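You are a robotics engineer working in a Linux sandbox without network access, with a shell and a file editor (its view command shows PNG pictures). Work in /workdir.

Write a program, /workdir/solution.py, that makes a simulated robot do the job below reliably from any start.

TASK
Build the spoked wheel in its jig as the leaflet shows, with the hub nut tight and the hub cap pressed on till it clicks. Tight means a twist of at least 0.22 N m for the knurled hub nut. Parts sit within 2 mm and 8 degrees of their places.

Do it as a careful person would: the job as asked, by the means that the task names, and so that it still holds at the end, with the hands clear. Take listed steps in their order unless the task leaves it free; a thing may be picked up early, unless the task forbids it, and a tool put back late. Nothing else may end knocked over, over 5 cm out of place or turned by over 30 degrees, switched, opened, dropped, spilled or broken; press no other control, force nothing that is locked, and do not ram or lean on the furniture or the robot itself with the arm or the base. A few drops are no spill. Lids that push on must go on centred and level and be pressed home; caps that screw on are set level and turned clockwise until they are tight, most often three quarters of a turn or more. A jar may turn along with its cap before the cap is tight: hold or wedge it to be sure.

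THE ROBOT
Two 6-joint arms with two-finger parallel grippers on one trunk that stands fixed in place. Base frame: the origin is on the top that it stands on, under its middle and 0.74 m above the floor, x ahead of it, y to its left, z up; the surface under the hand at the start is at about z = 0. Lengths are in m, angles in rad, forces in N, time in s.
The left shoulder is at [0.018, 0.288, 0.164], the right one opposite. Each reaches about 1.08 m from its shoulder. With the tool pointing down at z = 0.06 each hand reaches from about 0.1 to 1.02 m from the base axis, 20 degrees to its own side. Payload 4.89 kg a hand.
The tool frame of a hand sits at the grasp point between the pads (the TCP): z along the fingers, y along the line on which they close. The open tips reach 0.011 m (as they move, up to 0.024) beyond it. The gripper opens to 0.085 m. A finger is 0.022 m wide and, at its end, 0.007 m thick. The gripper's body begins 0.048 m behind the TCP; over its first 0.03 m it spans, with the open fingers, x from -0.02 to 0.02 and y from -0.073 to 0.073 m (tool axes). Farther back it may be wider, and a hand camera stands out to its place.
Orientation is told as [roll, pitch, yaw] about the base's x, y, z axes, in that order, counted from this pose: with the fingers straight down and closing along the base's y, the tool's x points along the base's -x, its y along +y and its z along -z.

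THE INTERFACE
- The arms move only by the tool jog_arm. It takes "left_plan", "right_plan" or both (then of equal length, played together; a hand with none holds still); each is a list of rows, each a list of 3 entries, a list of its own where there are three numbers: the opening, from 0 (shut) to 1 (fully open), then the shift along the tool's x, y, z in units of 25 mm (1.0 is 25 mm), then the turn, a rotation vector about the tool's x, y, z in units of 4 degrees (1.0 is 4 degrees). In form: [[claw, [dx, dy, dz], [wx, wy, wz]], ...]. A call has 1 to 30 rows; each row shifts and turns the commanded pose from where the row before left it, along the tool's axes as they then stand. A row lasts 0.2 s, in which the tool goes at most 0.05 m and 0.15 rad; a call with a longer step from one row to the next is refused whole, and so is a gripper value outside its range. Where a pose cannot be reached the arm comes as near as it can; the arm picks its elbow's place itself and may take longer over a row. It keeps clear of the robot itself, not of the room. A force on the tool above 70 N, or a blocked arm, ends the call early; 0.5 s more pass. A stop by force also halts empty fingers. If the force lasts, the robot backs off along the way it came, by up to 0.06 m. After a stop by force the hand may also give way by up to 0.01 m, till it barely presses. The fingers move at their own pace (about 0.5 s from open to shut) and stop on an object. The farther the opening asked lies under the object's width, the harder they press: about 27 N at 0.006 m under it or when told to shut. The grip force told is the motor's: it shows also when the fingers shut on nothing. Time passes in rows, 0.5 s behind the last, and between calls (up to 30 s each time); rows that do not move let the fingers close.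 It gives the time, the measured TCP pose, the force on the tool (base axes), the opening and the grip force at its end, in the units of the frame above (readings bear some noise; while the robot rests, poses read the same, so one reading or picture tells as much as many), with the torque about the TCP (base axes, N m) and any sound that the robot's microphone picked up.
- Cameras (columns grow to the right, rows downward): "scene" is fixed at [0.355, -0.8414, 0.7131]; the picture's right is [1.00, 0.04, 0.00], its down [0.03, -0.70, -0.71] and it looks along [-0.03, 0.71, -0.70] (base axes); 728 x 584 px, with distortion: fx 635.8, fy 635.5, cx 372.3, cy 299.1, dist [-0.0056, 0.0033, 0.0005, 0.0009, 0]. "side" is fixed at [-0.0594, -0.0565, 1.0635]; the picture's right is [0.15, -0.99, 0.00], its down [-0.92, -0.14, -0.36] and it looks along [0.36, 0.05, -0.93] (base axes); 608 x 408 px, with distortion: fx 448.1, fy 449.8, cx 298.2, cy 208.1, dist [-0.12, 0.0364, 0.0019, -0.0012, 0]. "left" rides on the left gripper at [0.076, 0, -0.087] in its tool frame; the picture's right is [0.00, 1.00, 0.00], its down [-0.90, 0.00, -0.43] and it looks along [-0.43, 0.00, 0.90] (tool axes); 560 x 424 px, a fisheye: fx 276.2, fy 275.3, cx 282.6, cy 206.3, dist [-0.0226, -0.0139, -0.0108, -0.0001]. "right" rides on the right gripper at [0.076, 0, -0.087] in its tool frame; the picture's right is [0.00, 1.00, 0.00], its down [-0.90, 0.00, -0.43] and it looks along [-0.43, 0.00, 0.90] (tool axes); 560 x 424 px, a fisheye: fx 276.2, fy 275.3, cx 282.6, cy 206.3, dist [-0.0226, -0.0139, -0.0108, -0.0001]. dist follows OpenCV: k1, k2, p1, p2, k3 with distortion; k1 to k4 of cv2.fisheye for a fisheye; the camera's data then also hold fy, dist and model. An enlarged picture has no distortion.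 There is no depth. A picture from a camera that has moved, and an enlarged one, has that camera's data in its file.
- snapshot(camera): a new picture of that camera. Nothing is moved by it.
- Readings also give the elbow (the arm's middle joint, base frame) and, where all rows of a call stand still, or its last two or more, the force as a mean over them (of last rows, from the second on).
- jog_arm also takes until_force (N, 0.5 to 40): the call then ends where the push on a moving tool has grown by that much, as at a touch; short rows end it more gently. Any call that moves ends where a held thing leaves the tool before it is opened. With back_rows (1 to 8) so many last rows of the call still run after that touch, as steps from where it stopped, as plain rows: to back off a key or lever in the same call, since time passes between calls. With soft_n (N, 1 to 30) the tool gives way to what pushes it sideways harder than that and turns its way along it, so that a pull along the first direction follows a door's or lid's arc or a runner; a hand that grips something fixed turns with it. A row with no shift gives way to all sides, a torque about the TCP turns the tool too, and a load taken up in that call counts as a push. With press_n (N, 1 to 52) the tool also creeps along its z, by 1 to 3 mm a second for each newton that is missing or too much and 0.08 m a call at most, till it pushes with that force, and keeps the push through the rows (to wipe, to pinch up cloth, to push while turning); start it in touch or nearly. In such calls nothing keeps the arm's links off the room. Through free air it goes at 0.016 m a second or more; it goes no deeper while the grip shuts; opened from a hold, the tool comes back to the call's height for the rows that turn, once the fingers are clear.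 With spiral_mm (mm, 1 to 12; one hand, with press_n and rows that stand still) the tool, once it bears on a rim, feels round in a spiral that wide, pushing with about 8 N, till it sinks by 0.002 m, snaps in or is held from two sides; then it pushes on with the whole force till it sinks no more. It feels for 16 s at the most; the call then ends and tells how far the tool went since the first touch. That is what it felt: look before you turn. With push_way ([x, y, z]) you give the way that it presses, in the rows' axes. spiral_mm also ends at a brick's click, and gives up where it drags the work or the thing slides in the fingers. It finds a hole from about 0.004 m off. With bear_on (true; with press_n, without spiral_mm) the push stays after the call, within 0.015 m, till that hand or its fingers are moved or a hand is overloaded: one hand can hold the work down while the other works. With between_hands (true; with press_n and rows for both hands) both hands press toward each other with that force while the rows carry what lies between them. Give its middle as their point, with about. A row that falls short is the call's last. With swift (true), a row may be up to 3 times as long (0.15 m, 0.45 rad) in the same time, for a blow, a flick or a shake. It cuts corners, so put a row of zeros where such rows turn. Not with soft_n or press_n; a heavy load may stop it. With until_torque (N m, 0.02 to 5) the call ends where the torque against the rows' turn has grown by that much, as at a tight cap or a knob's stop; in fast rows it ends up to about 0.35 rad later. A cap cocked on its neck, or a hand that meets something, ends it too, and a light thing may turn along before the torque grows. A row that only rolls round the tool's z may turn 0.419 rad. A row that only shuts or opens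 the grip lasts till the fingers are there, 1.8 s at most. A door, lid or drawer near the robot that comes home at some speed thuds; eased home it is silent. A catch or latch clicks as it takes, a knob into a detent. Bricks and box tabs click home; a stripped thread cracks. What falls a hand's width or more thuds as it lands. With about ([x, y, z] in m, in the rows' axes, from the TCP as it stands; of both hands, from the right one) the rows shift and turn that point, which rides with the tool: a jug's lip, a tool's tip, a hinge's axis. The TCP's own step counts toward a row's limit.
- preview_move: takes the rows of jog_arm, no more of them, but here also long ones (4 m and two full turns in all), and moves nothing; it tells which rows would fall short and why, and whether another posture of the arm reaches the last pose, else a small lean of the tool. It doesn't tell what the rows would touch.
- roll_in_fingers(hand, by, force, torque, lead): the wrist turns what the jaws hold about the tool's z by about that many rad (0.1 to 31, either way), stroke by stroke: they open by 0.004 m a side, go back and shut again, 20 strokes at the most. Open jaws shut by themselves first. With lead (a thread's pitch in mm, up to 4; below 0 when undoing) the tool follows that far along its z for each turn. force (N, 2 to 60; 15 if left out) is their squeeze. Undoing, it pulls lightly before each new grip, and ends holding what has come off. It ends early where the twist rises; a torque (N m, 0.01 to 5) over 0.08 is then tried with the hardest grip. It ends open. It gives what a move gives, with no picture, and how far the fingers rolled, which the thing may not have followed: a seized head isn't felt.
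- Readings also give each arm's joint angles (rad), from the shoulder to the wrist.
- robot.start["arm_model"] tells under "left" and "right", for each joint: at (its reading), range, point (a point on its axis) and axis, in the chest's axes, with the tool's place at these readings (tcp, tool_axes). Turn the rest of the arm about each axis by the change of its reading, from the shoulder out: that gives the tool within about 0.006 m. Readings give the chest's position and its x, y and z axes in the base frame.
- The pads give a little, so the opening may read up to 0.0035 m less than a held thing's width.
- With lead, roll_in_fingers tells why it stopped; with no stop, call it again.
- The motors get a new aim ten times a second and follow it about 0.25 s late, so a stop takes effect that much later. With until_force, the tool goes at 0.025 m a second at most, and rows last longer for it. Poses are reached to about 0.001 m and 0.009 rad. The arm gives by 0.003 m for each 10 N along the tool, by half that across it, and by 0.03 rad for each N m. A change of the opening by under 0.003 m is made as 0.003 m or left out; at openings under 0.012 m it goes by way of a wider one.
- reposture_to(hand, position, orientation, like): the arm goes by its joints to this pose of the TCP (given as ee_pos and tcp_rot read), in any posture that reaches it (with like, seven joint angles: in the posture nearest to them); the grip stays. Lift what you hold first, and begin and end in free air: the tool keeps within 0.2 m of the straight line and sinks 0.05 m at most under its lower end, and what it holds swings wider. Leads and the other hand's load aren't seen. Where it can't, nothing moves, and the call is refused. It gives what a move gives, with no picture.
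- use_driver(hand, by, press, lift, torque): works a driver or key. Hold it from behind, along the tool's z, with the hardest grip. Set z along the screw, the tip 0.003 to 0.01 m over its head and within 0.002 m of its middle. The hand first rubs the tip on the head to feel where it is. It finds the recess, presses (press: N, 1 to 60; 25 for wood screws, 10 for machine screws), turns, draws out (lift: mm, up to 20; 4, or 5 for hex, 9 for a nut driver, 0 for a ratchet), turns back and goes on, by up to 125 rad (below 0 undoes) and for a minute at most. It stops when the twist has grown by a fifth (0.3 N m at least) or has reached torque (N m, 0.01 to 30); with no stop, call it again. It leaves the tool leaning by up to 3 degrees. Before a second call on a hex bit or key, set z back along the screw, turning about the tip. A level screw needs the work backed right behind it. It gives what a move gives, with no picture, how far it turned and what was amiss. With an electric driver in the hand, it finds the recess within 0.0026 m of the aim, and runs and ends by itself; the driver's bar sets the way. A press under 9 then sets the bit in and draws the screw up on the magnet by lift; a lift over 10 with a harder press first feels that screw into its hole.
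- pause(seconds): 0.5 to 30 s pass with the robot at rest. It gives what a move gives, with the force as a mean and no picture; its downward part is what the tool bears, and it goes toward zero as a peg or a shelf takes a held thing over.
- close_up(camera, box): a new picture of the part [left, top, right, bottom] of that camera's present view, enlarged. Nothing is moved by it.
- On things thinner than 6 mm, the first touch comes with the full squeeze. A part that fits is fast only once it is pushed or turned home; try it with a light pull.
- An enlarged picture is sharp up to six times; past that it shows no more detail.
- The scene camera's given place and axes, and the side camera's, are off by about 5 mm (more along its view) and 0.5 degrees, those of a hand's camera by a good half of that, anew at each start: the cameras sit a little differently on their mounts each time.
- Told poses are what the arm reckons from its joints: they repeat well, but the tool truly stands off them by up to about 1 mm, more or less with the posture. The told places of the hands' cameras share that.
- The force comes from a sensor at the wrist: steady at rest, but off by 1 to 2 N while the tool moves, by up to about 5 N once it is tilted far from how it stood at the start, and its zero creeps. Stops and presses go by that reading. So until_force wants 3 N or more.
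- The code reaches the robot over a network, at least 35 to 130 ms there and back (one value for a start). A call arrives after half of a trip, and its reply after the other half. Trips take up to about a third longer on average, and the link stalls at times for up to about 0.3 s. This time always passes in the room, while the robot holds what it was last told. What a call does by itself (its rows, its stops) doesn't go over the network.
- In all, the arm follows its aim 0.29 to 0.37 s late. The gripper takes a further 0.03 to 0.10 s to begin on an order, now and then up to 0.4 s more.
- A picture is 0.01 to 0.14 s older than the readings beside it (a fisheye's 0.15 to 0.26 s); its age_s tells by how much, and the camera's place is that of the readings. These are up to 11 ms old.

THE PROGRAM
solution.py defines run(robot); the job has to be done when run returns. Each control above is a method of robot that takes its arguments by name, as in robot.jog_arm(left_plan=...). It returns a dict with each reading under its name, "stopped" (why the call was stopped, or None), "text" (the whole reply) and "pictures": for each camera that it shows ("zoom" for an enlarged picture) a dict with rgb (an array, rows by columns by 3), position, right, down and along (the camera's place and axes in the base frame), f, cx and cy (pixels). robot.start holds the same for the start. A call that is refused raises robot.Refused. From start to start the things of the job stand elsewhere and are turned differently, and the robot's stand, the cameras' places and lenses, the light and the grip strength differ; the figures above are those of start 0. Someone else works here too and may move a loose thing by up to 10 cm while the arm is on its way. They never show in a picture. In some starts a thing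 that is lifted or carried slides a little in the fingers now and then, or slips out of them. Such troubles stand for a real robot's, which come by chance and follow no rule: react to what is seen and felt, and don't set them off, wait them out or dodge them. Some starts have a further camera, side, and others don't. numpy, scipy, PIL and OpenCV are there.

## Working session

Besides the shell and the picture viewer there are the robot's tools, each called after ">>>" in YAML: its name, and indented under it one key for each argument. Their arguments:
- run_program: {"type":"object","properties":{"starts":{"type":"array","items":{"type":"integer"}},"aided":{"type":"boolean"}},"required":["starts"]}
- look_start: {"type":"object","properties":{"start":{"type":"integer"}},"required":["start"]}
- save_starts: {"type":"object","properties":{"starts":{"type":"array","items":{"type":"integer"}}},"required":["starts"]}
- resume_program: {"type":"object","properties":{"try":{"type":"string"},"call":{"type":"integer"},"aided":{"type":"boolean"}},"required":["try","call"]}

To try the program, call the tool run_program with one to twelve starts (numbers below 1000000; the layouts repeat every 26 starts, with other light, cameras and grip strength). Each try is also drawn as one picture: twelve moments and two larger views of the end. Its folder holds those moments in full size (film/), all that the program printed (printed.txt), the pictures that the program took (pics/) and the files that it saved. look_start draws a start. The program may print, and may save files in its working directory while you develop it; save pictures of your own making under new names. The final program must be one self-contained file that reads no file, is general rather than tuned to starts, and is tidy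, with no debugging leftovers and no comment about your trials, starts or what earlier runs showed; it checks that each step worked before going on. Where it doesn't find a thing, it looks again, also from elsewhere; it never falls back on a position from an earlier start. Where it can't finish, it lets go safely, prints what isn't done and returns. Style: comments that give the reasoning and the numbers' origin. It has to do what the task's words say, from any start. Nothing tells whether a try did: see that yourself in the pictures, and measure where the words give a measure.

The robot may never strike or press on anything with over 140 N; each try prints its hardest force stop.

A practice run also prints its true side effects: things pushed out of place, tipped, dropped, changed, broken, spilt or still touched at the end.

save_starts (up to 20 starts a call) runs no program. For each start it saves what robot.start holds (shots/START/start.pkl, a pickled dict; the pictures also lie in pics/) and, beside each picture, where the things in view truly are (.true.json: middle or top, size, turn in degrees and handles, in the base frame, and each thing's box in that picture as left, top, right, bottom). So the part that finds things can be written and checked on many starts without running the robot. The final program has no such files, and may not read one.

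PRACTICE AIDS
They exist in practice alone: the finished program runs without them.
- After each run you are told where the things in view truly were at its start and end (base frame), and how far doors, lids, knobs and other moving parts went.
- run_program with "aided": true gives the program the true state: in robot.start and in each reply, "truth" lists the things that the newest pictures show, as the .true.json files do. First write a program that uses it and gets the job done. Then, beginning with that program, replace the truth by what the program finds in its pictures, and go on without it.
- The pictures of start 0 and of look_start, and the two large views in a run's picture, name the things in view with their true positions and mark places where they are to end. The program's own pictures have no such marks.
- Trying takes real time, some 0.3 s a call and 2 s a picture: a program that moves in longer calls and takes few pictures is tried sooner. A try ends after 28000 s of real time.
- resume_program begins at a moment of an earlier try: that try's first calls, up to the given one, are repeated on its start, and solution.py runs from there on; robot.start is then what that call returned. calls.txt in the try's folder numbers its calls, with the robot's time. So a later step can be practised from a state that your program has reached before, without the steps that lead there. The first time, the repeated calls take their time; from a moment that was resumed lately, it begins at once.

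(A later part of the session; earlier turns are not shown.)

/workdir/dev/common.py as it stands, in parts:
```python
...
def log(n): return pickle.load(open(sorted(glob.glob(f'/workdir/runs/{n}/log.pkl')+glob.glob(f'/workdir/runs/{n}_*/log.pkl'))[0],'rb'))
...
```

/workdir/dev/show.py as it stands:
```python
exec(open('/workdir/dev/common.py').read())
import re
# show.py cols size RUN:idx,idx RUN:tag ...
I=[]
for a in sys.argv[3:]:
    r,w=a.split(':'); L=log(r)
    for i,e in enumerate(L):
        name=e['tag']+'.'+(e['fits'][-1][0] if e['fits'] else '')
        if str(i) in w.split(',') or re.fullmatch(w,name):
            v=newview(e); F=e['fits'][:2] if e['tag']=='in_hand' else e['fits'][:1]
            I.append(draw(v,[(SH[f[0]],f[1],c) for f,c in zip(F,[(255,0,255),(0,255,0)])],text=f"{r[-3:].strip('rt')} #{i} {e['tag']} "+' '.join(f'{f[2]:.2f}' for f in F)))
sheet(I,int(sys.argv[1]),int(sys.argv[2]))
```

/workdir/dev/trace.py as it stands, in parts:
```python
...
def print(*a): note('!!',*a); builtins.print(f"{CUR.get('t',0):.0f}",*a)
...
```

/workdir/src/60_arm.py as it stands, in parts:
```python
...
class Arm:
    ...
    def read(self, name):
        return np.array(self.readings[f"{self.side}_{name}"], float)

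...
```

```bash
cd /workdir && grep -h -B6 'spoke lies askew' runs/021_start{0,4,24}/trace.txt | grep -E 'inhand|seated|check_seat|wheel' | cut -c1-120; grep -h 'parts' runs/021_start23/trace.txt | head -1 | cut -c1-200; grep -h blocked runs/021_start1{3,4}/trace.txt | grep '\*' | cut -c160-260; grep -h inhand runs/021*/trace.txt | python3 -c "
import sys,re,numpy as np
A=np.array([[float(x) for x in re.findall(r'-?\d+\.\d*',l)] for l in sys.stdin]); print(A[:,1:].std(0).round(2)); print(A[(np.abs(A[:,1:4]).max(1)>1.6)|(np.abs(A[:,4:]).max(1)>2)])"; grep -h spiral runs/021*/trace.txt | cut -c1-200; python3 - <<'E'
exec(open('/workdir/dev/common.py').read())
L=log('021_start11'); print([i for i,e in enumerate(L) if e['tag']=='look_round'])
import collections
S=collections.defaultdict(list)
for r in glob.glob('/workdir/runs/021_*'):
    for e in log(r.split('/')[-1]):
        if e['fits']: S[e['tag'],e['fits'][0][0]].append(max(f[2] for f in e['fits'] if f[0]==e['fits'][0][0]))
for k in sorted(S): print(k,len(S[k]),np.sort(S[k])[:4].round(2),np.median(S[k]).round(2),end='; ')
E
python3 dev/show.py 3 520 021_start11:15,16 021_start23:73
```

```text
 516.2     #74 look_at_wheel ring [306.3 -35.7  31. ] yaw 36.7 tilt 0.0 sup 0.82 
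 534.6   seated [389.9 -94.5  42. ] yaw -34.8 tilt 5.7 short -1.2
 539.7     #75 check_seat spoke [387.8 -92.4  43.2] yaw -34.6 tilt 0.0 sup 0.88 
 452.2     #60 look_at_wheel RIM [306.6 -34.7   0. ] yaw -0.2 tilt 0.0 sup 0.76 
 452.2     #61 look_at_wheel ring [306.2 -34.9  31. ] yaw 35.8 tilt 0.0 sup 0.73 
 462.8   seated [208.6 -36.1  43.5] yaw -179.7 tilt 1.2 short 0.3
 467.0     #62 check_seat spoke [208.1 -36.4  43.2] yaw -179.7 tilt 0.0 sup 0.94 
 385.2     #60 look_at_wheel RIM [306.  -84.9   0. ] yaw 0.0 tilt 0.0 sup 0.79 
 385.2     #61 look_at_wheel ring [305.3 -85.   31. ] yaw 35.9 tilt 0.0 sup 0.76 
 399.1   seated [206.9 -85.2  40.4] yaw 179.2 tilt 1.7 short -2.8
 403.3     #62 check_seat spoke [207.6 -85.2  43.2] yaw 179.3 tilt 0.0 sup 0.91 
  53.5   parts hub[326 370  31] ring[507 243   8] cover[ 415 -202    4] nut[ 381 -393    5] cap[ 297 -433   10] spoke[ 188 -305   22] spoke[224 161  22] spoke[ 173 -269   22] spoke[ 204 -341   22] spo
one  [146.8  81.5 177.3] [-0.5, -0.2, 0.2] [0.02, -0.05, 0.0] 0.0255
ne  [138.2  78.6 170.3] [0.0, -0.2, -0.2] [0.04, 0.0, 0.02] 0.0255
ne  [130.5  78.  164.1] [-0.2, 0.4, 0.1] [-0.06, -0.02, 0.0] 0.0255
ne  [175.1  33.9 179.8] [-0.3, -0.1, 0.2] [-0.01, -0.02, 0.01] 0.0257
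ne  [167.4  45.9 171.6] [-0.6, -0.1, 0.1] [0.0, -0.07, 0.02] 0.0257
ne  [166.   47.7 169.1] [-0.1, 0.4, 0.3] [-0.08, -0.01, 0.02] 0.0257
[0.97 0.18 0.92 0.01 2.13 0.2 ]
[[ 4.309e+02 -6.000e-01  3.000e-01  2.000e+00  0.000e+00 -6.000e-01
   0.000e+00]
 [ 5.162e+02 -7.900e+00  5.000e-01  7.100e+00  0.000e+00  2.000e-01
   1.000e-01]
 [ 5.503e+02  1.900e+00  2.000e-01 -9.000e-01 -0.000e+00 -1.000e+01
  -4.000e-01]
 [ 3.691e+02  0.000e+00 -0.000e+00  2.800e+00  0.000e+00 -5.000e-01
  -1.000e-01]
 [ 1.948e+02  2.100e+00  2.000e-01  0.000e+00  0.000e+00  0.000e+00
   5.000e-01]
 [ 3.860e+02  1.000e+00  3.000e-01 -2.000e+00  0.000e+00  2.000e-01
  -0.000e+00]
 [ 4.688e+02 -1.900e+00  4.000e-01  3.300e+00  0.000e+00 -3.200e+00
   3.000e-01]
 [ 8.162e+02  5.500e+00  2.000e-01 -5.600e+00  0.000e+00 -2.470e+01
   0.000e+00]
 [ 8.421e+02 -4.900e+00  1.000e-01  4.900e+00 -1.000e-01 -5.000e-01
  -2.000e-01]
 [ 4.522e+02  2.000e-01  2.000e-01  2.000e-01  0.000e+00  3.000e+00
   0.000e+00]
 [ 8.111e+02 -6.000e-01  4.000e-01  1.000e-01 -1.000e-01  3.300e+00
   1.000e-01]]
 528.5     * jog_arm 347 {'press_n': 10, 'spiral_mm': 3} | stopped in row 5 (right hand): it sank and bears again, or is held from two sides; the commanded pose is now the measured one | None  [350.1 
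 534.6     * jog_arm 348 {'press_n': 10, 'spiral_mm': 3} | stopped in row 5 (right hand): it sank and bears again, or is held from two sides; the commanded pose is now the measured one | None  [351.2 
 840.6     * jog_arm 479 {'press_n': 10, 'spiral_mm': 3} | stopped in row 5 (left hand): it sank and bears again, or is held from two sides; the commanded pose is now the measured one | None  [307.8 -
 846.6     * jog_arm 480 {'press_n': 10, 'spiral_mm': 3} | stopped in row 5 (left hand): it sank and bears again, or is held from two sides; the commanded pose is now the measured one | None  [305.9 -
 384.3     * jog_arm 256 {'press_n': 10, 'spiral_mm': 3} | stopped in row 5 (left hand): it sank and bears again, or is held from two sides; the commanded pose is now the measured one | None  [288.   
 531.9     * jog_arm 357 {'press_n': 10, 'spiral_mm': 3} | stopped in row 5 (left hand): it sank and bears again, or is held from two sides; the commanded pose is now the measured one | None  [307.2 -
 783.2     * jog_arm 451 {'press_n': 10, 'spiral_mm': 3} | stopped in row 5 (left hand): it sank and bears again, or is held from two sides; the commanded pose is now the measured one | None  [306.1 -
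 376.6     * jog_arm 256 {'press_n': 10, 'spiral_mm': 3} | stopped in row 5 (left hand): it sank and bears again, or is held from two sides; the commanded pose is now the measured one | None  [287.1 -
 264.9     * jog_arm 290 {'press_n': 10, 'spiral_mm': 3} | stopped in row 5 (right hand): it sank and bears again, or is held from two sides; the commanded pose is now the measured one | None  [256.5 
 444.9     * jog_arm 545 {'press_n': 10, 'spiral_mm': 3} | stopped in row 5 (left hand): it sank and bears again, or is held from two sides; the commanded pose is now the measured one | None  [324.1 -
 450.2     * jog_arm 546 {'press_n': 10, 'spiral_mm': 3} | stopped in row 5 (left hand): it sank and bears again, or is held from two sides; the commanded pose is now the measured one | None  [326.2 -
 137.3     * jog_arm 73 {'press_n': 10, 'spiral_mm': 3} | stopped in row 5 (right hand): it sank and bears again, or is held from two sides; the commanded pose is now the measured one | None  [317.4 -
 132.3     * jog_arm 74 {'press_n': 10, 'spiral_mm': 3} | stopped in row 5 (right hand): it sank and bears again, or is held from two sides; the commanded pose is now the measured one | None  [366.6 -
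 396.1     * jog_arm 267 {'press_n': 10, 'spiral_mm': 3} | stopped in row 5 (left hand): it sank and bears again, or is held from two sides; the commanded pose is now the measured one | None  [244.7 -
 448.2     * jog_arm 291 {'press_n': 10, 'spiral_mm': 3} | None | None  [288.8 -90.4  60.3] [-5.2, 2.7, 8.2] [-0.09, -0.1, 0.19] 0.0101
 399.1     * jog_arm 270 {'press_n': 10, 'spiral_mm': 3} | stopped in row 5 (left hand): it sank and bears again, or is held from two sides; the commanded pose is now the measured one | None  [243.  -
 451.1     * jog_arm 317 {'press_n': 10, 'spiral_mm': 3} | stopped in row 5 (left hand): it sank and bears again, or is held from two sides; the commanded pose is now the measured one | None  [ 286.5 
 829.3     * jog_arm 481 {'press_n': 10, 'spiral_mm': 3} | stopped in row 5 (right hand): it sank and bears again, or is held from two sides; the commanded pose is now the measured one | None  [303.6 
 836.0     * jog_arm 482 {'press_n': 10, 'spiral_mm': 3} | stopped in row 5 (right hand): it sank and bears again, or is held from two sides; the commanded pose is now the measured one | None  [304.3 
 296.0     * jog_arm 170 {'press_n': 10, 'spiral_mm': 3} | stopped in row 5 (right hand): it sank and bears again, or is held from two sides; the commanded pose is now the measured one | None  [256.7 
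 462.8     * jog_arm 290 {'press_n': 10, 'spiral_mm': 3} | stopped in row 5 (left hand): it sank and bears again, or is held from two sides; the commanded pose is now the measured one | None  [244.9 -
 486.9     * jog_arm 312 {'press_n': 10, 'spiral_mm': 3} | stopped in row 5 (left hand): it sank and bears again, or is held from two sides; the commanded pose is now the measured one | None  [244.3 -
 843.5     * jog_arm 503 {'press_n': 10, 'spiral_mm': 3} | stopped in row 5 (left hand): it sank and bears again, or is held from two sides; the commanded pose is now the measured one | None  [307.2 -
[15, 16, 17, 18, 30, 31, 38, 39, 46, 47, 48, 49, 84, 85, 87, 88]
('calibrate', 'RIM') 96 [0.73 0.73 0.73 0.74] 0.83; ('check_seat', 'bush') 7 [0.96 0.97 0.98 0.99] 0.99; ('check_seat', 'cap') 7 [0.93 0.96 0.97 0.98] 0.98; ('check_seat', 'cover') 7 [0.77 0.78 0.79 0.88] 0.88; ('check_seat', 'hub') 12 [0.81 0.83 0.83 0.84] 0.86; ('check_seat', 'nut') 7 [0.64 0.68 0.69 0.7 ] 0.7; ('check_seat', 'ring') 12 [0.81 0.82 0.83 0.84] 0.86; ('check_seat', 'spoke') 109 [0.75 0.78 0.82 0.83] 0.95; ('in_hand', 'bush') 7 [0.88 0.89 0.91 0.91] 0.91; ('in_hand', 'cap') 8 [0.83 0.83 0.84 0.86] 0.86; ('in_hand', 'cover') 7 [0.73 0.75 0.76 0.77] 0.77; ('in_hand', 'hub') 12 [0.83 0.84 0.86 0.87] 0.89; ('in_hand', 'nut') 7 [0.8  0.8  0.82 0.82] 0.82; ('in_hand', 'ring') 12 [0.62 0.84 0.85 0.85] 0.87; ('in_hand', 'spoke') 109 [0.63 0.67 0.69 0.69] 0.86; ('look_at', 'bush') 9 [0.95 0.95 0.96 0.96] 0.97; ('look_at', 'cap') 8 [0.86 0.9  0.9  0.93] 0.93; ('look_at', 'cover') 13 [0.08 0.63 0.71 0.72] 0.73; ('look_at', 'hub') 14 [0.22 0.89 0.89 0.9 ] 0.91; ('look_at', 'nut') 9 [0.78 0.79 0.81 0.81] 0.82; ('look_at', 'ring') 14 [0.83 0.87 0.9  0.91] 0.92; ('look_at', 'spoke') 116 [0.35 0.44 0.47 0.5 ] 0.96; ('look_at_wheel',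 'PIN') 12 [0.74 0.74 0.74 0.74] 0.77; ('look_at_wheel', 'RIM') 133 [0.66 0.67 0.73 0.73] 0.87; ('look_at_wheel', 'bush') 8 [0.92 0.94 0.94 0.95] 0.96; ('look_at_wheel', 'hub') 92 [0.83 0.84 0.84 0.84] 0.89; ('look_at_wheel', 'ring') 50 [0.61 0.66 0.68 0.73] 0.82; 
```

View /workdir/view/s.jpg

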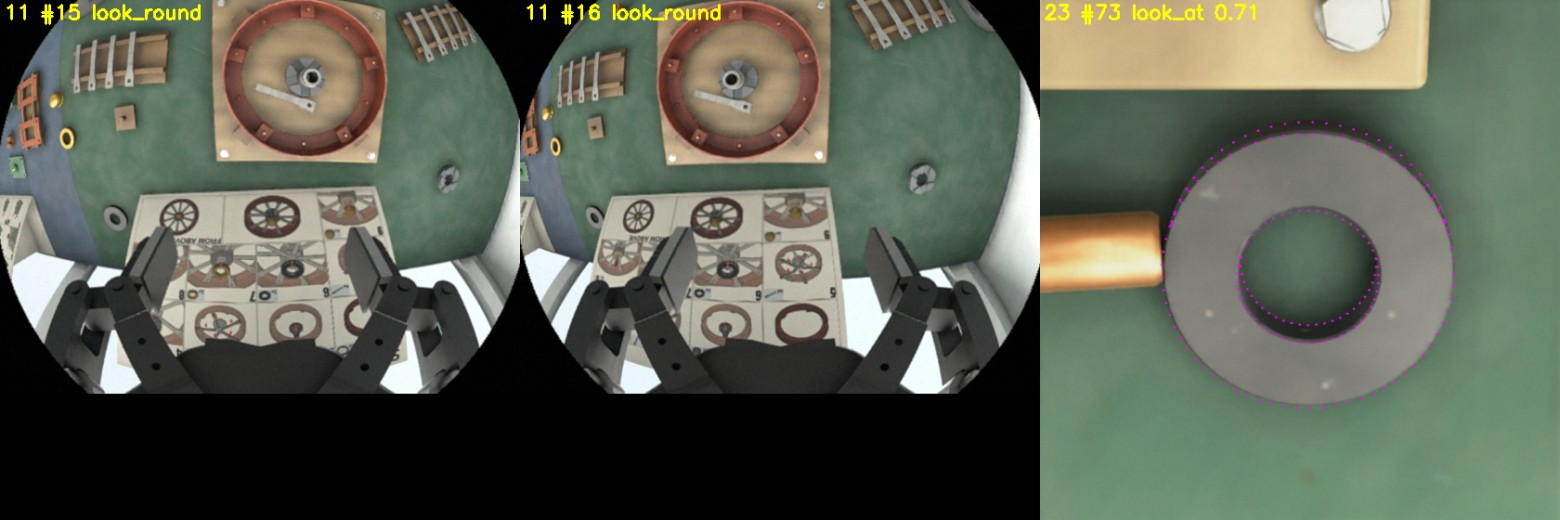

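```bash
cd /workdir && ls && wc -l src/* && cat build.sh && cat src/10_geometry.py src/20_shape.py src/25_models.py
```

```text
build.sh
dev
pics
runs
shots
solution.py
src
start0
view
   67 src/10_geometry.py
  100 src/20_shape.py
  136 src/25_models.py
   52 src/27_kinds.py
  137 src/30_view.py
  126 src/35_match.py
  149 src/40_kinematics.py
  176 src/50_bench.py
  130 src/60_arm.py
   76 src/70_grasp.py
  471 src/80_job.py
 1620 total
#!/bin/bash
cd /workdir; cat src/[1-9]*.py > solution.py; for f in "$@"; do cat dev/$f.py >> solution.py; done; python3 -c "import ast;ast.parse(open('solution.py').read())"; python3 -m pyflakes solution.py 2>/dev/null | head; wc -l solution.py
from dataclasses import dataclass
from functools import cached_property
from itertools import product

import cv2
import numpy as np
from scipy.spatial.transform import Rotation

MM = 0.001
UP = np.array([0.0, 0.0, 1.0])


# --------------------------------------------------------------------------
# Poses are 4 x 4 matrices; lengths are in metres unless a name says mm.
# --------------------------------------------------------------------------

def pose(p=(0, 0, 0), R=np.eye(3)):
    T = np.eye(4)
    T[:3, :3], T[:3, 3] = R, p
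    return T


def turn(x=0.0, y=0.0, z=0.0):
    return pose(R=cv2.Rodrigues(np.array([x, y, z], float))[0])


def shift(x=0.0, y=0.0, z=0.0):
    return pose((x, y, z))


def nudge(v):
    """The pose of a shift v[:3] and a rotation vector v[3:]."""
    return shift(*v[:3]) @ turn(*v[3:6])


def inv(T):
    return pose(-T[:3, :3].T @ T[:3, 3], T[:3, :3].T)


def apply(T, points):
    return np.asarray(points, float) @ T[:3, :3].T + T[:3, 3]


def rotvec(T):
    return Rotation.from_matrix(T[:3, :3]).as_rotvec()


def yaw_of(T):
    return np.arctan2(T[1, 0], T[0, 0])


def tilt_of(T):
    return np.arccos(np.clip(T[2, 2], -1, 1))


def wrap(angle, period=2 * np.pi):
    return (angle + period / 2) % period - period / 2


def norm(v):
    return np.linalg.norm(v, axis=-1)


def unit(v):
    return v / np.maximum(norm(v), 1e-12)[..., None]


# --------------------------------------------------------------------------
# Wire models
# --------------------------------------------------------------------------

class Shape:
    """A thing's edges, to be matched with pictures, and its solids, which hide edges.

    The builders take millimetres; z is the thing's own axis, z = 0 its foot.
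    """

    def __init__(self):
        # One row per edge sample: point, direction, and the normal of the face
        # that has to look at the camera for the edge to show (or zero).
        self.edges = np.zeros((0, 3, 3))
        self.tubes, self.boxes, self.limbs = [], [], []

    def _add(self, points, directions, facing=(0, 0, 0)):
        rows = np.stack(np.broadcast_arrays(points * MM, unit(directions), facing), axis=1)
        self.edges = np.concatenate([self.edges, rows])

    def line(self, a, b, n, spin=0.0, facing=(0, 0, 0)):
        a, b, facing = apply(turn(z=spin), [a, b, facing])
        self._add(a + (np.arange(n)[:, None] + 0.5) / n * (b - a), b - a, facing)

    def circle(self, r, z, n, at=(0, 0), arc=(0, 2 * np.pi), brow=None):
        """With `brow`, a soft edge above a wall that leans in by so much: it shows only as a skyline."""
        a = arc[0] + (np.arange(n) + 0.5) / n * (arc[1] - arc[0])
        c, s = np.cos(a), np.sin(a)
        self._add(np.c_[at[0] + r * c, at[1] + r * s, z + 0 * a], np.c_[-s, c, 0 * a],
                  (0, 0, 0) if brow is None else -np.c_[c, s, brow + 0 * a])

    def tube(self, inner, outer, z0, z1, at=(0, 0), outline=0):
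        """A round solid; `outline` samples on either side follow its silhouette."""
        self.tubes.append(np.array([*at, inner, outer, z0, z1]) * MM)
        for k in range(outline):
            self.limbs.append(np.array([*at, z0 + (k + 0.5) / outline * (z1 - z0), outer]) * MM)

    def box(self, low, high, spin=0.0):
        self.boxes.append((np.array(low) * MM, np.array(high) * MM, turn(z=-spin)))

    @cached_property
    def middle(self):
        return (self.edges[:, 0].min(0) + self.edges[:, 0].max(0)) / 2

    @cached_property
    def corners(self):
        """Points round the rims of all solids: whichever way the thing lies, it rests on some of them."""
        a = np.arange(16) * np.pi / 8
        points = [np.c_[x + r * np.cos(a), y + r * np.sin(a), z + 0 * a] for x, y, _, r, *ends in self.tubes for z in ends]
        points += [apply(inv(back), list(product(*zip(low, high)))) for low, high, back in self.boxes]
        return np.concatenate(points)

    @cached_property
    def radius(self):
        return norm(self.corners - self.middle).max()

    def seen_from(self, eye):
        """Points and directions of all edges and silhouettes, and which of them face the eye."""
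        points, directions, facing = self.edges.transpose(1, 0, 2)
        rows = [(points, directions, ((eye - points) * facing).sum(1) >= 0)]
        if self.limbs:
            limbs = np.array(self.limbs)
            towards = eye[:2] - limbs[:, :2]
            half = np.arccos(np.minimum(limbs[:, 3] / np.maximum(norm(towards), 1e-9), 1))
            for side in (-1, 1):
                a = np.arctan2(towards[:, 1], towards[:, 0]) + side * half
                rows.append((limbs[:, :3] + limbs[:, 3:] * np.c_[np.cos(a), np.sin(a), 0 * a],
                             np.tile(UP, (len(a), 1)), half > 0.3))
        return [np.concatenate(column) for column in zip(*rows)]

    def hides(self, points, eye, grow=-0.15 * MM):
        """Which of the points lie behind a solid, made thicker by `grow`, as the eye sees it."""
        ray = eye - points
        ray = np.where(np.abs(ray) < 1e-9, 1e-9, ray)
        hidden = np.zeros(len(points), bool)
        for x, y, inner, outer, z0, z1 in self.tubes:
            ta, tb = (z0 - grow - points[:, 2]) / ray[:, 2], (z1 + grow - points[:, 2]) / ray[:, 2]
            t0, t1 = np.maximum(np.minimum(ta, tb), 0), np.minimum(np.maximum(ta, tb), 1)
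            p, d = points[:, :2] - (x, y), ray[:, :2]
            nearest = np.minimum(np.maximum(-(p * d).sum(1) / (d * d).sum(1), t0), t1)
            near, first, last = (norm(p + t[:, None] * d) for t in (nearest, t0, t1))
            hidden |= (t1 > t0) & (near < outer + grow) & (np.maximum(first, last) > inner - grow)
        for low, high, back in self.boxes:
            p, d = apply(back, points), apply(back, ray) + 1e-12
            ta, tb = (low - grow - p) / d, (high + grow - p) / d
            hidden |= np.maximum(np.minimum(ta, tb).max(1), 0) < np.minimum(np.maximum(ta, tb).min(1), 1)
        return hidden

    def distance(self, points):
        """How far the points lie from the nearest solid; below zero inside one."""
        gaps = []
        for x, y, inner, outer, z0, z1 in self.tubes:
            r, z = norm(points[:, :2] - (x, y)), points[:, 2]
            gaps.append(np.c_[np.maximum(r - outer, inner - r if inner else -outer), np.maximum(z0 - z, z - z1)])
        for low, high, back in self.boxes:
            p = apply(back, points)
            gaps.append(np.maximum(low - p, p - high))
        return np.min([norm(np.maximum(g, 0)) + np.minimum(g.max(1), 0) for g in gaps], axis=0)


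# The sizes below were measured by fitting these same models to close-ups from
# several sides; they are good to about 0.2 mm. In the hub, the ring and the rim,
# x points along a slot or at a low pin.

FIFTH = 2 * np.pi / 5
PIN_CIRCLE = 96.15 * MM
BOARD_TOP, RIM_TOP, RIM_RADIUS = 14.5 * MM, 58.6 * MM, 108.4 * MM
RACK_TOP = 20 * MM


def board_shape():
    s = Shape()
    s.box((-129.7, -129.7, 0), (129.7, 129.7, 14.5))
    for k in range(4):
        s.box((110.5, -13, 14.5), (132, 13, 38), (k + 0.5) * np.pi / 2)     # the stops round the rim
    return s


def pin_shape():
    s = Shape()
    s.tube(0, 7.0, 14.5, 23.7, outline=4)
    s.circle(7.0, 14.5, 24)
    s.circle(5.5, 25.7, 30)
    return s


def rim_shape(samples):
    s = Shape()
    s.tube(106.95, 109.9, 14.5, 58.6)
    s.tube(86.87, 106.95, 23, 26.4)
    for r, z in ((109.9, 58.6), (106.95, 58.6), (86.87, 26.4)):
        s.circle(r, z, samples)
    for k in range(10):
        a = k * FIFTH / 2
        at = PIN_CIRCLE / MM * np.array([np.cos(a), np.sin(a)])
        foot, tip = (43.2, 51.9) if k % 2 else (26.4, 35.4)
        s.tube(0, 2.5, foot, tip - 2.5, at, outline=3)
        s.circle(1.5, tip, 12, at)
        if k % 2:       # the high pins stand on blocks
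            s.box((87.2, -8.85, 26.4), (106.95, 8.85, foot), a)
            s.line((87.2, -8.85, foot), (87.2, 8.85, foot), 8, a)
            for y in (-8.85, 8.85):
                s.line((87.2, y, foot), (106, y, foot), 8, a)
    return s


def leaflet_shape():
    """A card that leans back from its foot at x = 0; a stair of boxes fills the room under it."""
    s = Shape()
    for k in range(14):
        s.box((k * 190 / 14, -210, 0), (193, 210, (k + 0.7) * 265 / 14))
    return s


def slotted_shape(bore):
    s = Shape()
    s.tube(bore, 28, 0, 11.5, outline=3)
    s.circle(28, 0, 60)
    s.circle(28, 11.5, 60)
    gap = np.arcsin(6.7 / 27.5)
    for k in range(5):
        a = k * FIFTH
        s.circle(27.5, 16.5, 10, arc=(a + gap, a + FIFTH - gap))
        for x0, x1, half in ((14.5, 19, 2.5), (19, 26.5, 6), (23.5, 25.5, 9.5)):
            s.box((x0, -half, 11.5), (x1, half, 16.5), a + FIFTH / 2)
        for side in (-1, 1):
            s.line((14.5, side * 6.7, 16.5), (26, side * 6.7, 16.5), 7, a)
            s.line((14.5, side * 5.45, 12), (26, side * 5.45, 12), 7, a, facing=(0, -side, 0))
    return s


def hub_shape():
    s = slotted_shape(0)
    s.tube(0, 13, 12, 48.5, outline=12)
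    s.tube(7.45, 11, 49.5, 61.5, outline=5)
    for r, z, n in ((13, 41.5, 24), (11, 49.5, 24), (11, 61.5, 40), (7.45, 61.5, 40)):
        s.circle(r, z, n)
    return s


def ring_shape():
    s = slotted_shape(13.45)
    s.circle(13.45, 0, 40)
    s.circle(13.45, 11.5, 40)
    return s


def washer_shape(bore, r, height):
    s = Shape()
    s.tube(bore, r, 0, height, outline=2)
    for z in (0, height):
        s.circle(r, z, 67)
        s.circle(bore, z, 50)
    return s


def bush_shape():
    s = Shape()
    s.tube(0, 7.1, 0, 28, outline=12)
    s.tube(4.95, 10.5, 28, 36, outline=4)
    for r, z, n in ((6.75, 0, 24), (4.95, 0, 16), (10.5, 28, 36), (10.5, 36, 40), (4.95, 36, 24)):
        s.circle(r, z, n)
    return s


def cap_shape():
    s = Shape()
    s.tube(0, 16.5, 0, 3)
    s.tube(0, 15.55, 3, 16.3, outline=6)
    s.tube(0, 13, 16.3, 20.6)
    s.tube(0, 4, 20.6, 22.5)
    for r, z in ((11.5, 0), (16.5, 0), (16.5, 3), (15.55, 3)):
        s.circle(r, z, 44)
    s.circle(15.55, 16.3, 56, brow=0.0)
    s.circle(13, 20.6, 48, brow=0.6)
    return s


def spoke_shape():
    """The eye is at the origin and the plain end at -x."""
    s = Shape()
    s.box((-80.8, -4.95, 0), (-3.3, 4.95, 4))
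    s.box((-7.8, -7.95, 0), (8.75, 7.95, 4))
    half = [(-80.8, 4.95), (-19.7, 4.95), (-7.8, 7.95), (8.75, 7.95)]
    corners = np.array(half + [(x, -y) for x, y in half[::-1]])
    for z, up in ((0, -1), (4, 1)):
        s.circle(3.3, z, 18)
        for a, b in zip(corners, np.roll(corners, -1, axis=0)):
            s.line((*a, z), (*b, z), max(7, int(norm(b - a) / 3)), facing=(0, 0, up))
    return s


BOARD, PIN, LEAFLET = board_shape(), pin_shape(), leaflet_shape()
RIM, RIM_PINS = rim_shape(110), rim_shape(0)
```

```bash
cd /workdir && cat src/27_kinds.py src/30_view.py src/35_match.py
```

```text
@dataclass(eq=False)
class Kind:
    """A kind of part: how it looks, how it is held and how it goes on."""
    name: str
    shape: Shape
    material: str
    width: float            # between the pads
    grips: tuple            # points to hold it by (mm), the best first
    depth: float            # how far the fingertips pass such a point
    entry: float            # how far over its seat it first meets what guides it
    tilts: tuple = (0,)     # the ways it can lie, in degrees from upright
    period: float = 0.0     # the turn after which it looks the same; 0 if it is round
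    count: int = 1

    def resting(self, tilt):
        """Its pose when it lies at this tilt with its middle over the origin."""
        tilted = turn(y=tilt) @ shift(*-self.shape.middle)
        return shift(z=-apply(tilted, self.shape.corners)[:, 2].min()) @ tilted

    def spins(self, tilt, blur):
        """Turns about the vertical, close enough together that no edge jumps by over twice the blur."""
        period = self.period if abs(np.sin(tilt)) < 0.1 else 2 * np.pi
        return np.linspace(0, period, 1 + int(period * self.shape.radius / (2 * blur)), endpoint=False)


# The grips keep the fingertips off whatever is already built round the part's seat.
HUB = Kind("hub", hub_shape(), "steel", 26 * MM, ((0, 0, 38),), 6 * MM, 11 * MM, (0, 90, 110), FIFTH)
SPOKE = Kind("spoke", spoke_shape(), "steel", 10 * MM, ((-36, 0, 2), (-31, 0, 2), (-50, 0, 2)), 6 * MM, 9 * MM,
             period=2 * np.pi, count=10)
RING = Kind("ring", ring_shape(), "steel", 56 * MM, ((0, 0, 7),), 5 * MM, 45.5 * MM, (0, 180, 90), FIFTH)
COVER = Kind("cover", washer_shape(13.55, 28, 9), "steel", 55.5 * MM, ((0, 0, 5),), 3.5 * MM, 29 * MM)
NUT = Kind("nut", washer_shape(13.4, 20.8, 11), "brass", 41.6 * MM, ((0, 0, 6),), 3.5 * MM, 15 * MM)
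BUSH = Kind("bush", bush_shape(), "bronze", 21 * MM, ((0, 0, 32),), 3 * MM, 28 * MM, (0, 83, 180))
CAP = Kind("cap", cap_shape(), "brass", 31 * MM, ((0, 0, 10),), 5 * MM, 14 * MM, (0, 180, 93))
KINDS = (HUB, RING, COVER, NUT, CAP, BUSH, SPOKE)      # of look-alikes, the one with more detail comes first


@dataclass(eq=False)
class Part:
    kind: Kind
    place: np.ndarray
    built: bool = False

    @property
    def middle(self):
        return apply(self.place, self.kind.shape.middle)

    @property
    def foot(self):
        return apply(self.place, self.kind.shape.corners)[:, 2].min()


# --------------------------------------------------------------------------
# Pictures, and fitting wire models to them
# --------------------------------------------------------------------------

# log(green / red) and log(blue / green) of each material, measured after
# balancing the picture on the grey gripper. They vary by about 0.04 with the light.
TINTS = {"mat": (0.21, -0.15), "table": (0.075, 0.11), "steel": (-0.015, 0.0), "wood": (-0.17, -0.25),
         "brass": (-0.13, -0.52), "bronze": (-0.35, -0.38), "paint": (-0.65, -0.15)}


class View:
    """A picture of a hand camera. `told` is the camera's pose as the robot reckons it."""

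    def __init__(self, picture, told, mount_error=np.eye(4), white=(1, 1, 1), hand=()):
        self.rgb = np.ascontiguousarray(picture["rgb"])
        self.told, self.camera, self.white = told, told @ mount_error, white
        self.focal = np.array([picture["f"], picture.get("fy", picture["f"])])
        self.centre = np.array([picture["cx"], picture["cy"]])
        self.fisheye = np.array(picture["dist"]) if picture.get("model") == "fisheye" else None
        self.hand = list(hand)      # (shape, pose) of what rides in front of the lens
        self._nearness = {}

    def _bend(self, angle):
        return angle * np.polyval(np.r_[self.fisheye[::-1], 1], angle ** 2)

    def pixels(self, local):
        """Where points given in the camera's own axes fall in the picture."""
        if self.fisheye is None:
            return local[..., :2] / np.maximum(local[..., 2:], 1e-4) * self.focal + self.centre
        r = np.maximum(norm(local[..., :2]), 1e-9)
        bent = self._bend(np.minimum(np.arctan2(r, local[..., 2]), 1.3))
        return local[..., :2] * (bent / r)[..., None] * self.focal + self.centre

    def project(self, points):
        return self.pixels(apply(inv(self.camera), points))

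    def scale(self, point):
        """Pixels per metre at a point."""
        return self.focal[0] / norm(point - self.camera[:3, 3])

    def shows(self, pixels, margin=3):
        inside = ((pixels > margin) & (pixels < np.array(self.rgb.shape[1::-1]) - 1 - margin)).all(-1)
        if self.fisheye is not None:    # the lens's image circle ends 1.0 rad from its axis
            inside &= norm((pixels - self.centre) / self.focal) < 0.97
        return inside

    def sees(self, points, others=(), grow=2 * MM):
        """Which of the points lie in the picture with nothing known in front of them."""
        local = apply(inv(self.camera), points)
        seen = self.shows(self.pixels(local)) & (local[:, 2] > 0.01)
        for other, where in (*self.hand, *others):
            back = inv(where)
            seen[seen] = ~other.hides(apply(back, points[seen]), apply(back, self.camera[:3, 3]), grow)
        return seen

    def cells(self, pixels):
        """Row and column indices of pixel positions, held inside the picture."""
        index = np.clip(pixels + 0.5, 0, np.array(self.rgb.shape[1::-1]) - 1).astype(int)
        return index[..., 1], index[..., 0]

    @cached_property
    def materials(self):
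        """A mask for each material. Highlights wash the tint out, so they count for the yellow metals."""
        smooth = cv2.GaussianBlur(self.rgb.astype(np.float32), (0, 0), 1.0)
        tint = np.diff(np.log((smooth + 2) / self.white), axis=-1)
        nearest = np.argmin([norm(tint - t) for t in TINTS.values()], axis=0)
        highlight = (smooth[..., 0] > 225) & (tint[..., 1] < 0.03)
        masks = {name: (nearest == k) | highlight & (name in ("brass", "bronze")) for k, name in enumerate(TINTS)}
        masks["steel"] |= smooth.min(-1) > 225
        # The walls can have the table's tint, but they are about twice as bright as the mat.
        light = smooth.mean(-1) / np.median(np.r_[smooth.mean(-1)[masks["mat"]], 80])
        masks["bare"] = (masks["mat"] | masks["table"]) & (0.3 < light) & (light < 1.6)
        return masks

    def share(self, material, points, size):
        """How much of a patch of this size round each point shows the material."""
        side = max(1, int(size * np.median(self.scale(points)))) | 1
        return cv2.blur(self.materials[material].astype(np.float32), (side, side))[self.cells(self.project(points))]

    @cached_property
    def gradient(self):
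        smooth = cv2.GaussianBlur(self.rgb.astype(np.float32), (0, 0), 0.9)
        return [cv2.Scharr(smooth, -1, dx, 1 - dx, scale=1 / 32) for dx in (1, 0)]

    @cached_property
    def grain(self):
        """The slope, in grey levels a pixel, that an edge needs to stand out from the noise."""
        return float(np.clip(2.5 * np.percentile(norm(self.gradient[0]), 40), 1.2, 3.5))

    def nearness(self, blur):
        """For eight directions, how near each pixel lies to an edge with that normal (1: on it)."""
        blur = max(1, round(blur))
        if blur not in self._nearness:
            gx, gy = self.gradient
            edges = cv2.Canny((16 * gx).astype(np.int16), (16 * gy).astype(np.int16),
                              12 * self.grain, 22 * self.grain, L2gradient=True) > 0
            way = np.arctan2(2 * (gx * gy).sum(-1), (gx * gx - gy * gy).sum(-1)) / 2
            away = [cv2.distanceTransform(np.uint8(~edges | (np.abs(wrap(way - k * np.pi / 8, np.pi)) > 0.36)),
                                          cv2.DIST_L2, 3) for k in range(8)]
            near = np.exp(-0.5 * (np.minimum(away, 99) / blur) ** 2)
            # Clutter has edges every way, so those at right angles count against a match.
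            self._nearness[blur] = near - 0.3 * np.roll(near, 4, axis=0)
        return self._nearness[blur]

    def outline(self, shape, place, others=()):
        """The edge samples of a shape that this picture should show: points, pixels, normals."""
        eye = apply(inv(place), self.camera[:3, 3])
        points, directions, keep = shape.seen_from(eye)
        keep[keep] = ~shape.hides(points[keep], eye)
        keep[keep] = self.sees(apply(place, points[keep]), others, -0.15 * MM)
        points, directions = points[keep], directions[keep]
        pixels = self.project(apply(place, points))
        along = unit(self.project(apply(place, points + 0.1 * MM * directions)) - pixels)
        return points, pixels, along[:, ::-1] * (1, -1)

    def find_edges(self, pixels, normals, reach):
        """For each sample, the offset along its normal of the likeliest edge within `reach` pixels,
        and that edge's strength (0: there is none)."""
        if not len(pixels):
            return np.zeros(0), np.zeros(0)
        steps = np.arange(-int(reach) - 2, int(reach) + 3)
        probes = (pixels[:, None] + steps[:, None] * normals[:, None]).astype(np.float32)
        gx, gy = (cv2.remap(g, probes, None, cv2.INTER_LINEAR) for g in self.gradient)
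        nx, ny = normals.T[:, :, None, None]
        across = gx * nx + gy * ny
        size = norm(across)
        before, here, after = size[:, :-2], size[:, 1:-1], size[:, 2:]
        aslant = norm(gy * nx - gx * ny)[:, 1:-1]
        # An edge is a peak above the grain within 27 degrees of the model's way.
        peak = (here >= before) & (here > after) & (here > np.maximum(self.grain, 2 * aslant))
        merit = peak * np.sqrt(np.minimum(here, 25)) * np.exp(-(steps[1:-1] / (reach + 1)) ** 2)
        best = np.arange(len(pixels)), merit.argmax(1)
        curve = np.minimum(before[best] - 2 * here[best] + after[best], -1e-6)
        offset = steps[1:-1][best[1]] + np.clip((before[best] - after[best]) / (2 * curve), -0.5, 0.5)
        return offset, here[best] * peak[best]


def grid(radius, step):
    """Level offsets that fill a disc."""
    ticks = np.arange(-int(radius / step), int(radius / step) + 1) * step
    offsets = np.stack(np.meshgrid(ticks, ticks, [0.0]), axis=-1).reshape(-1, 3)
    return offsets[norm(offsets) <= radius]


def search(views, shape, places, offsets, blur):
    """Tries each place, moved by each offset, against the edges. For each offset: best score and place."""
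    scores = np.zeros((len(places), len(offsets)))
    middle = apply(places[0], shape.middle)
    for score, place in zip(scores, places):
        count = 10      # a few samples that always miss, so that a barely visible shape can't win
        for view in views:
            points, _, normals = view.outline(shape, place)
            some = np.unique(np.linspace(0, len(points), 70, endpoint=False).astype(int))[:len(points)]
            way = np.round(np.arctan2(normals[some, 1], normals[some, 0]) * 8 / np.pi).astype(int) % 8
            local = apply(inv(view.camera) @ place, points[some]) + (offsets @ view.camera[:3, :3])[:, None]
            score += view.nearness(blur * view.scale(middle))[(way, *view.cells(view.pixels(local)))].sum(1)
            count += len(some)
        score /= count
    return scores.max(0), scores.argmax(0)


def best_of(views, shape, places, offsets, blur):
    scores, which = search(views, shape, places, offsets, blur)
    return shift(*offsets[scores.argmax()]) @ places[which[scores.argmax()]]


def fit(views, shape, place, spread, reach=2 * MM, others=(), axes=np.eye(4), mount_spread=None):
    """Moves a shape till its edges lie on the pictures' edges, which may be up to `reach` away.

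    `spread` is how far the first guess may be off: three shifts along `axes` and three turns
    about them through the shape's middle. With `mount_spread`, the views' cameras move as well,
    all alike. Each round looks less far, and gives ever less weight to edges that don't agree.
    """
    pivot = pose(apply(place, shape.middle), axes[:3, :3])
    stiffness = np.diag(np.maximum(np.r_[spread, np.zeros(6) if mount_spread is None else mount_spread], 1e-7) ** -2.0)
    cameras = [view.camera for view in views]
    x = np.zeros(12)

    def placed(x):
        return pivot @ nudge(x[:6]) @ inv(pivot) @ place

    for far in np.geomspace(max(reach * views[0].scale(pivot[:3, 3]), 2.5), 1.5, 6):
        slopes, misses, weights = [], [], []
        for view, camera in zip(views, cameras):
            points, pixels, normals = view.outline(shape, placed(x), others)
            offset, strength = view.find_edges(pixels, normals, far)
            tried = [view.pixels(apply(inv(camera @ nudge(y[6:])) @ placed(y), points)) for y in x + 1e-5 * np.eye(12)]
            slopes.append(((np.array(tried) - pixels) * normals).sum(-1).T / 1e-5)
            misses.append(offset)
            weights.append(np.minimum(strength, 6) / 6)
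        slope, miss, weight = map(np.concatenate, (slopes, misses, weights))
        step = np.zeros(12)
        for k in range(6):
            # Neighbouring samples share their errors, so each counts as a tenth of a measurement.
            trust = 0.1 * weight / (1 + ((slope @ step - miss) * (1 + k / 2) / far) ** 2) ** 2
            step = np.linalg.solve(slope.T @ (slope * trust[:, None]) + stiffness,
                                   slope.T @ (trust * miss) - stiffness @ x)
        x += step
        if mount_spread is not None:
            for view, camera in zip(views, cameras):
                view.camera = camera @ nudge(x[6:])
    return placed(x)


def support(views, shape, place, others=()):
    """The share of a shape's visible edges that the pictures bear out, within 0.4 mm or a pixel."""
    hits = count = 0
    for view in views:
        _, pixels, normals = view.outline(shape, place, others)
        near = max(0.4 * MM * view.scale(apply(place, shape.middle)), 1.0)
        offset, strength = view.find_edges(pixels, normals, near)
        hits += np.sum((strength > 0) & (np.abs(offset) < near))
        count += len(pixels)
    return hits / max(count, 50)


def tint_match(view, kind, place, others=()):
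    """1 where the kind's colour fills the part's silhouette and stops there, down to 0."""
    eye, size = apply(inv(place), view.camera[:3, 3]), kind.shape.radius + 10 * MM
    across = np.linalg.svd([kind.shape.middle - eye])[2][::-1]
    beyond = 2 * (kind.shape.middle + grid(size, size / 18) @ across) - eye      # the ends of rays past the part
    inside, skin, around = (kind.shape.hides(beyond, eye, grow * MM) for grow in (-1, 3, 8))
    beyond = apply(place, beyond)
    tinted = view.materials[kind.material][view.cells(view.project(beyond))]
    fill, spill = tinted[inside & view.sees(beyond)], tinted[around & ~skin & view.sees(beyond, others)]
    # Shade takes the tint from part of a thing, and turns some of its surroundings grey.
    excused = 0.15 if kind.material == "steel" else 0.0
    return min(1.0, fill.sum() / (0.75 * len(fill) + 1)) * min(1.0, 1 + excused - spill.sum() / (len(spill) + 20))


def merit(view, kind, place, others=()):
    """How well a picture shows a part at this place, 0 to 1. In wide pictures edges alone prove too little."""
    colour = 1.0 if view.fisheye is None else tint_match(view, kind, place, others) ** 2
    return colour * support([view], kind.shape, place, others)


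def level(across, spin):
    """The spread of a thing that lies on a known surface."""
    return np.array([across, across, 0, 0, 0, spin])


def turned_about(point, *rotation):
    return shift(*point) @ turn(*rotation) @ shift(*-point)


def locate(view, kind, guess, radius, spin, others=()):
    """Finds a lying part within `radius` and a turn of `spin` of the guess: its place and its merit."""
    size = kind.shape.radius
    if abs(guess[2, 2]) > 0.99:
        spin = min(spin, kind.period / 2)
    finest = max(0.7 * MM, 1 / view.scale(guess[:3, 3]))
    while True:         # each round searches, four times finer, round the best of the round before
        blur = max(radius / 6, finest)
        middle, n = apply(guess, kind.shape.middle), int(np.ceil(spin * size / blur / 1.5))
        places = [turned_about(middle, 0, 0, a) @ guess for a in np.linspace(-spin, spin, 2 * n + 1)]
        guess = best_of([view], kind.shape, places, grid(radius, blur), blur)
        radius, spin = 1.5 * blur, min(spin, 2 * blur / size)
        if blur == finest:
            break
    place = fit([view], kind.shape, guess, level(2 * blur, spin), 1.5 * blur, others)
    return place, merit(view, kind, place, others)
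```

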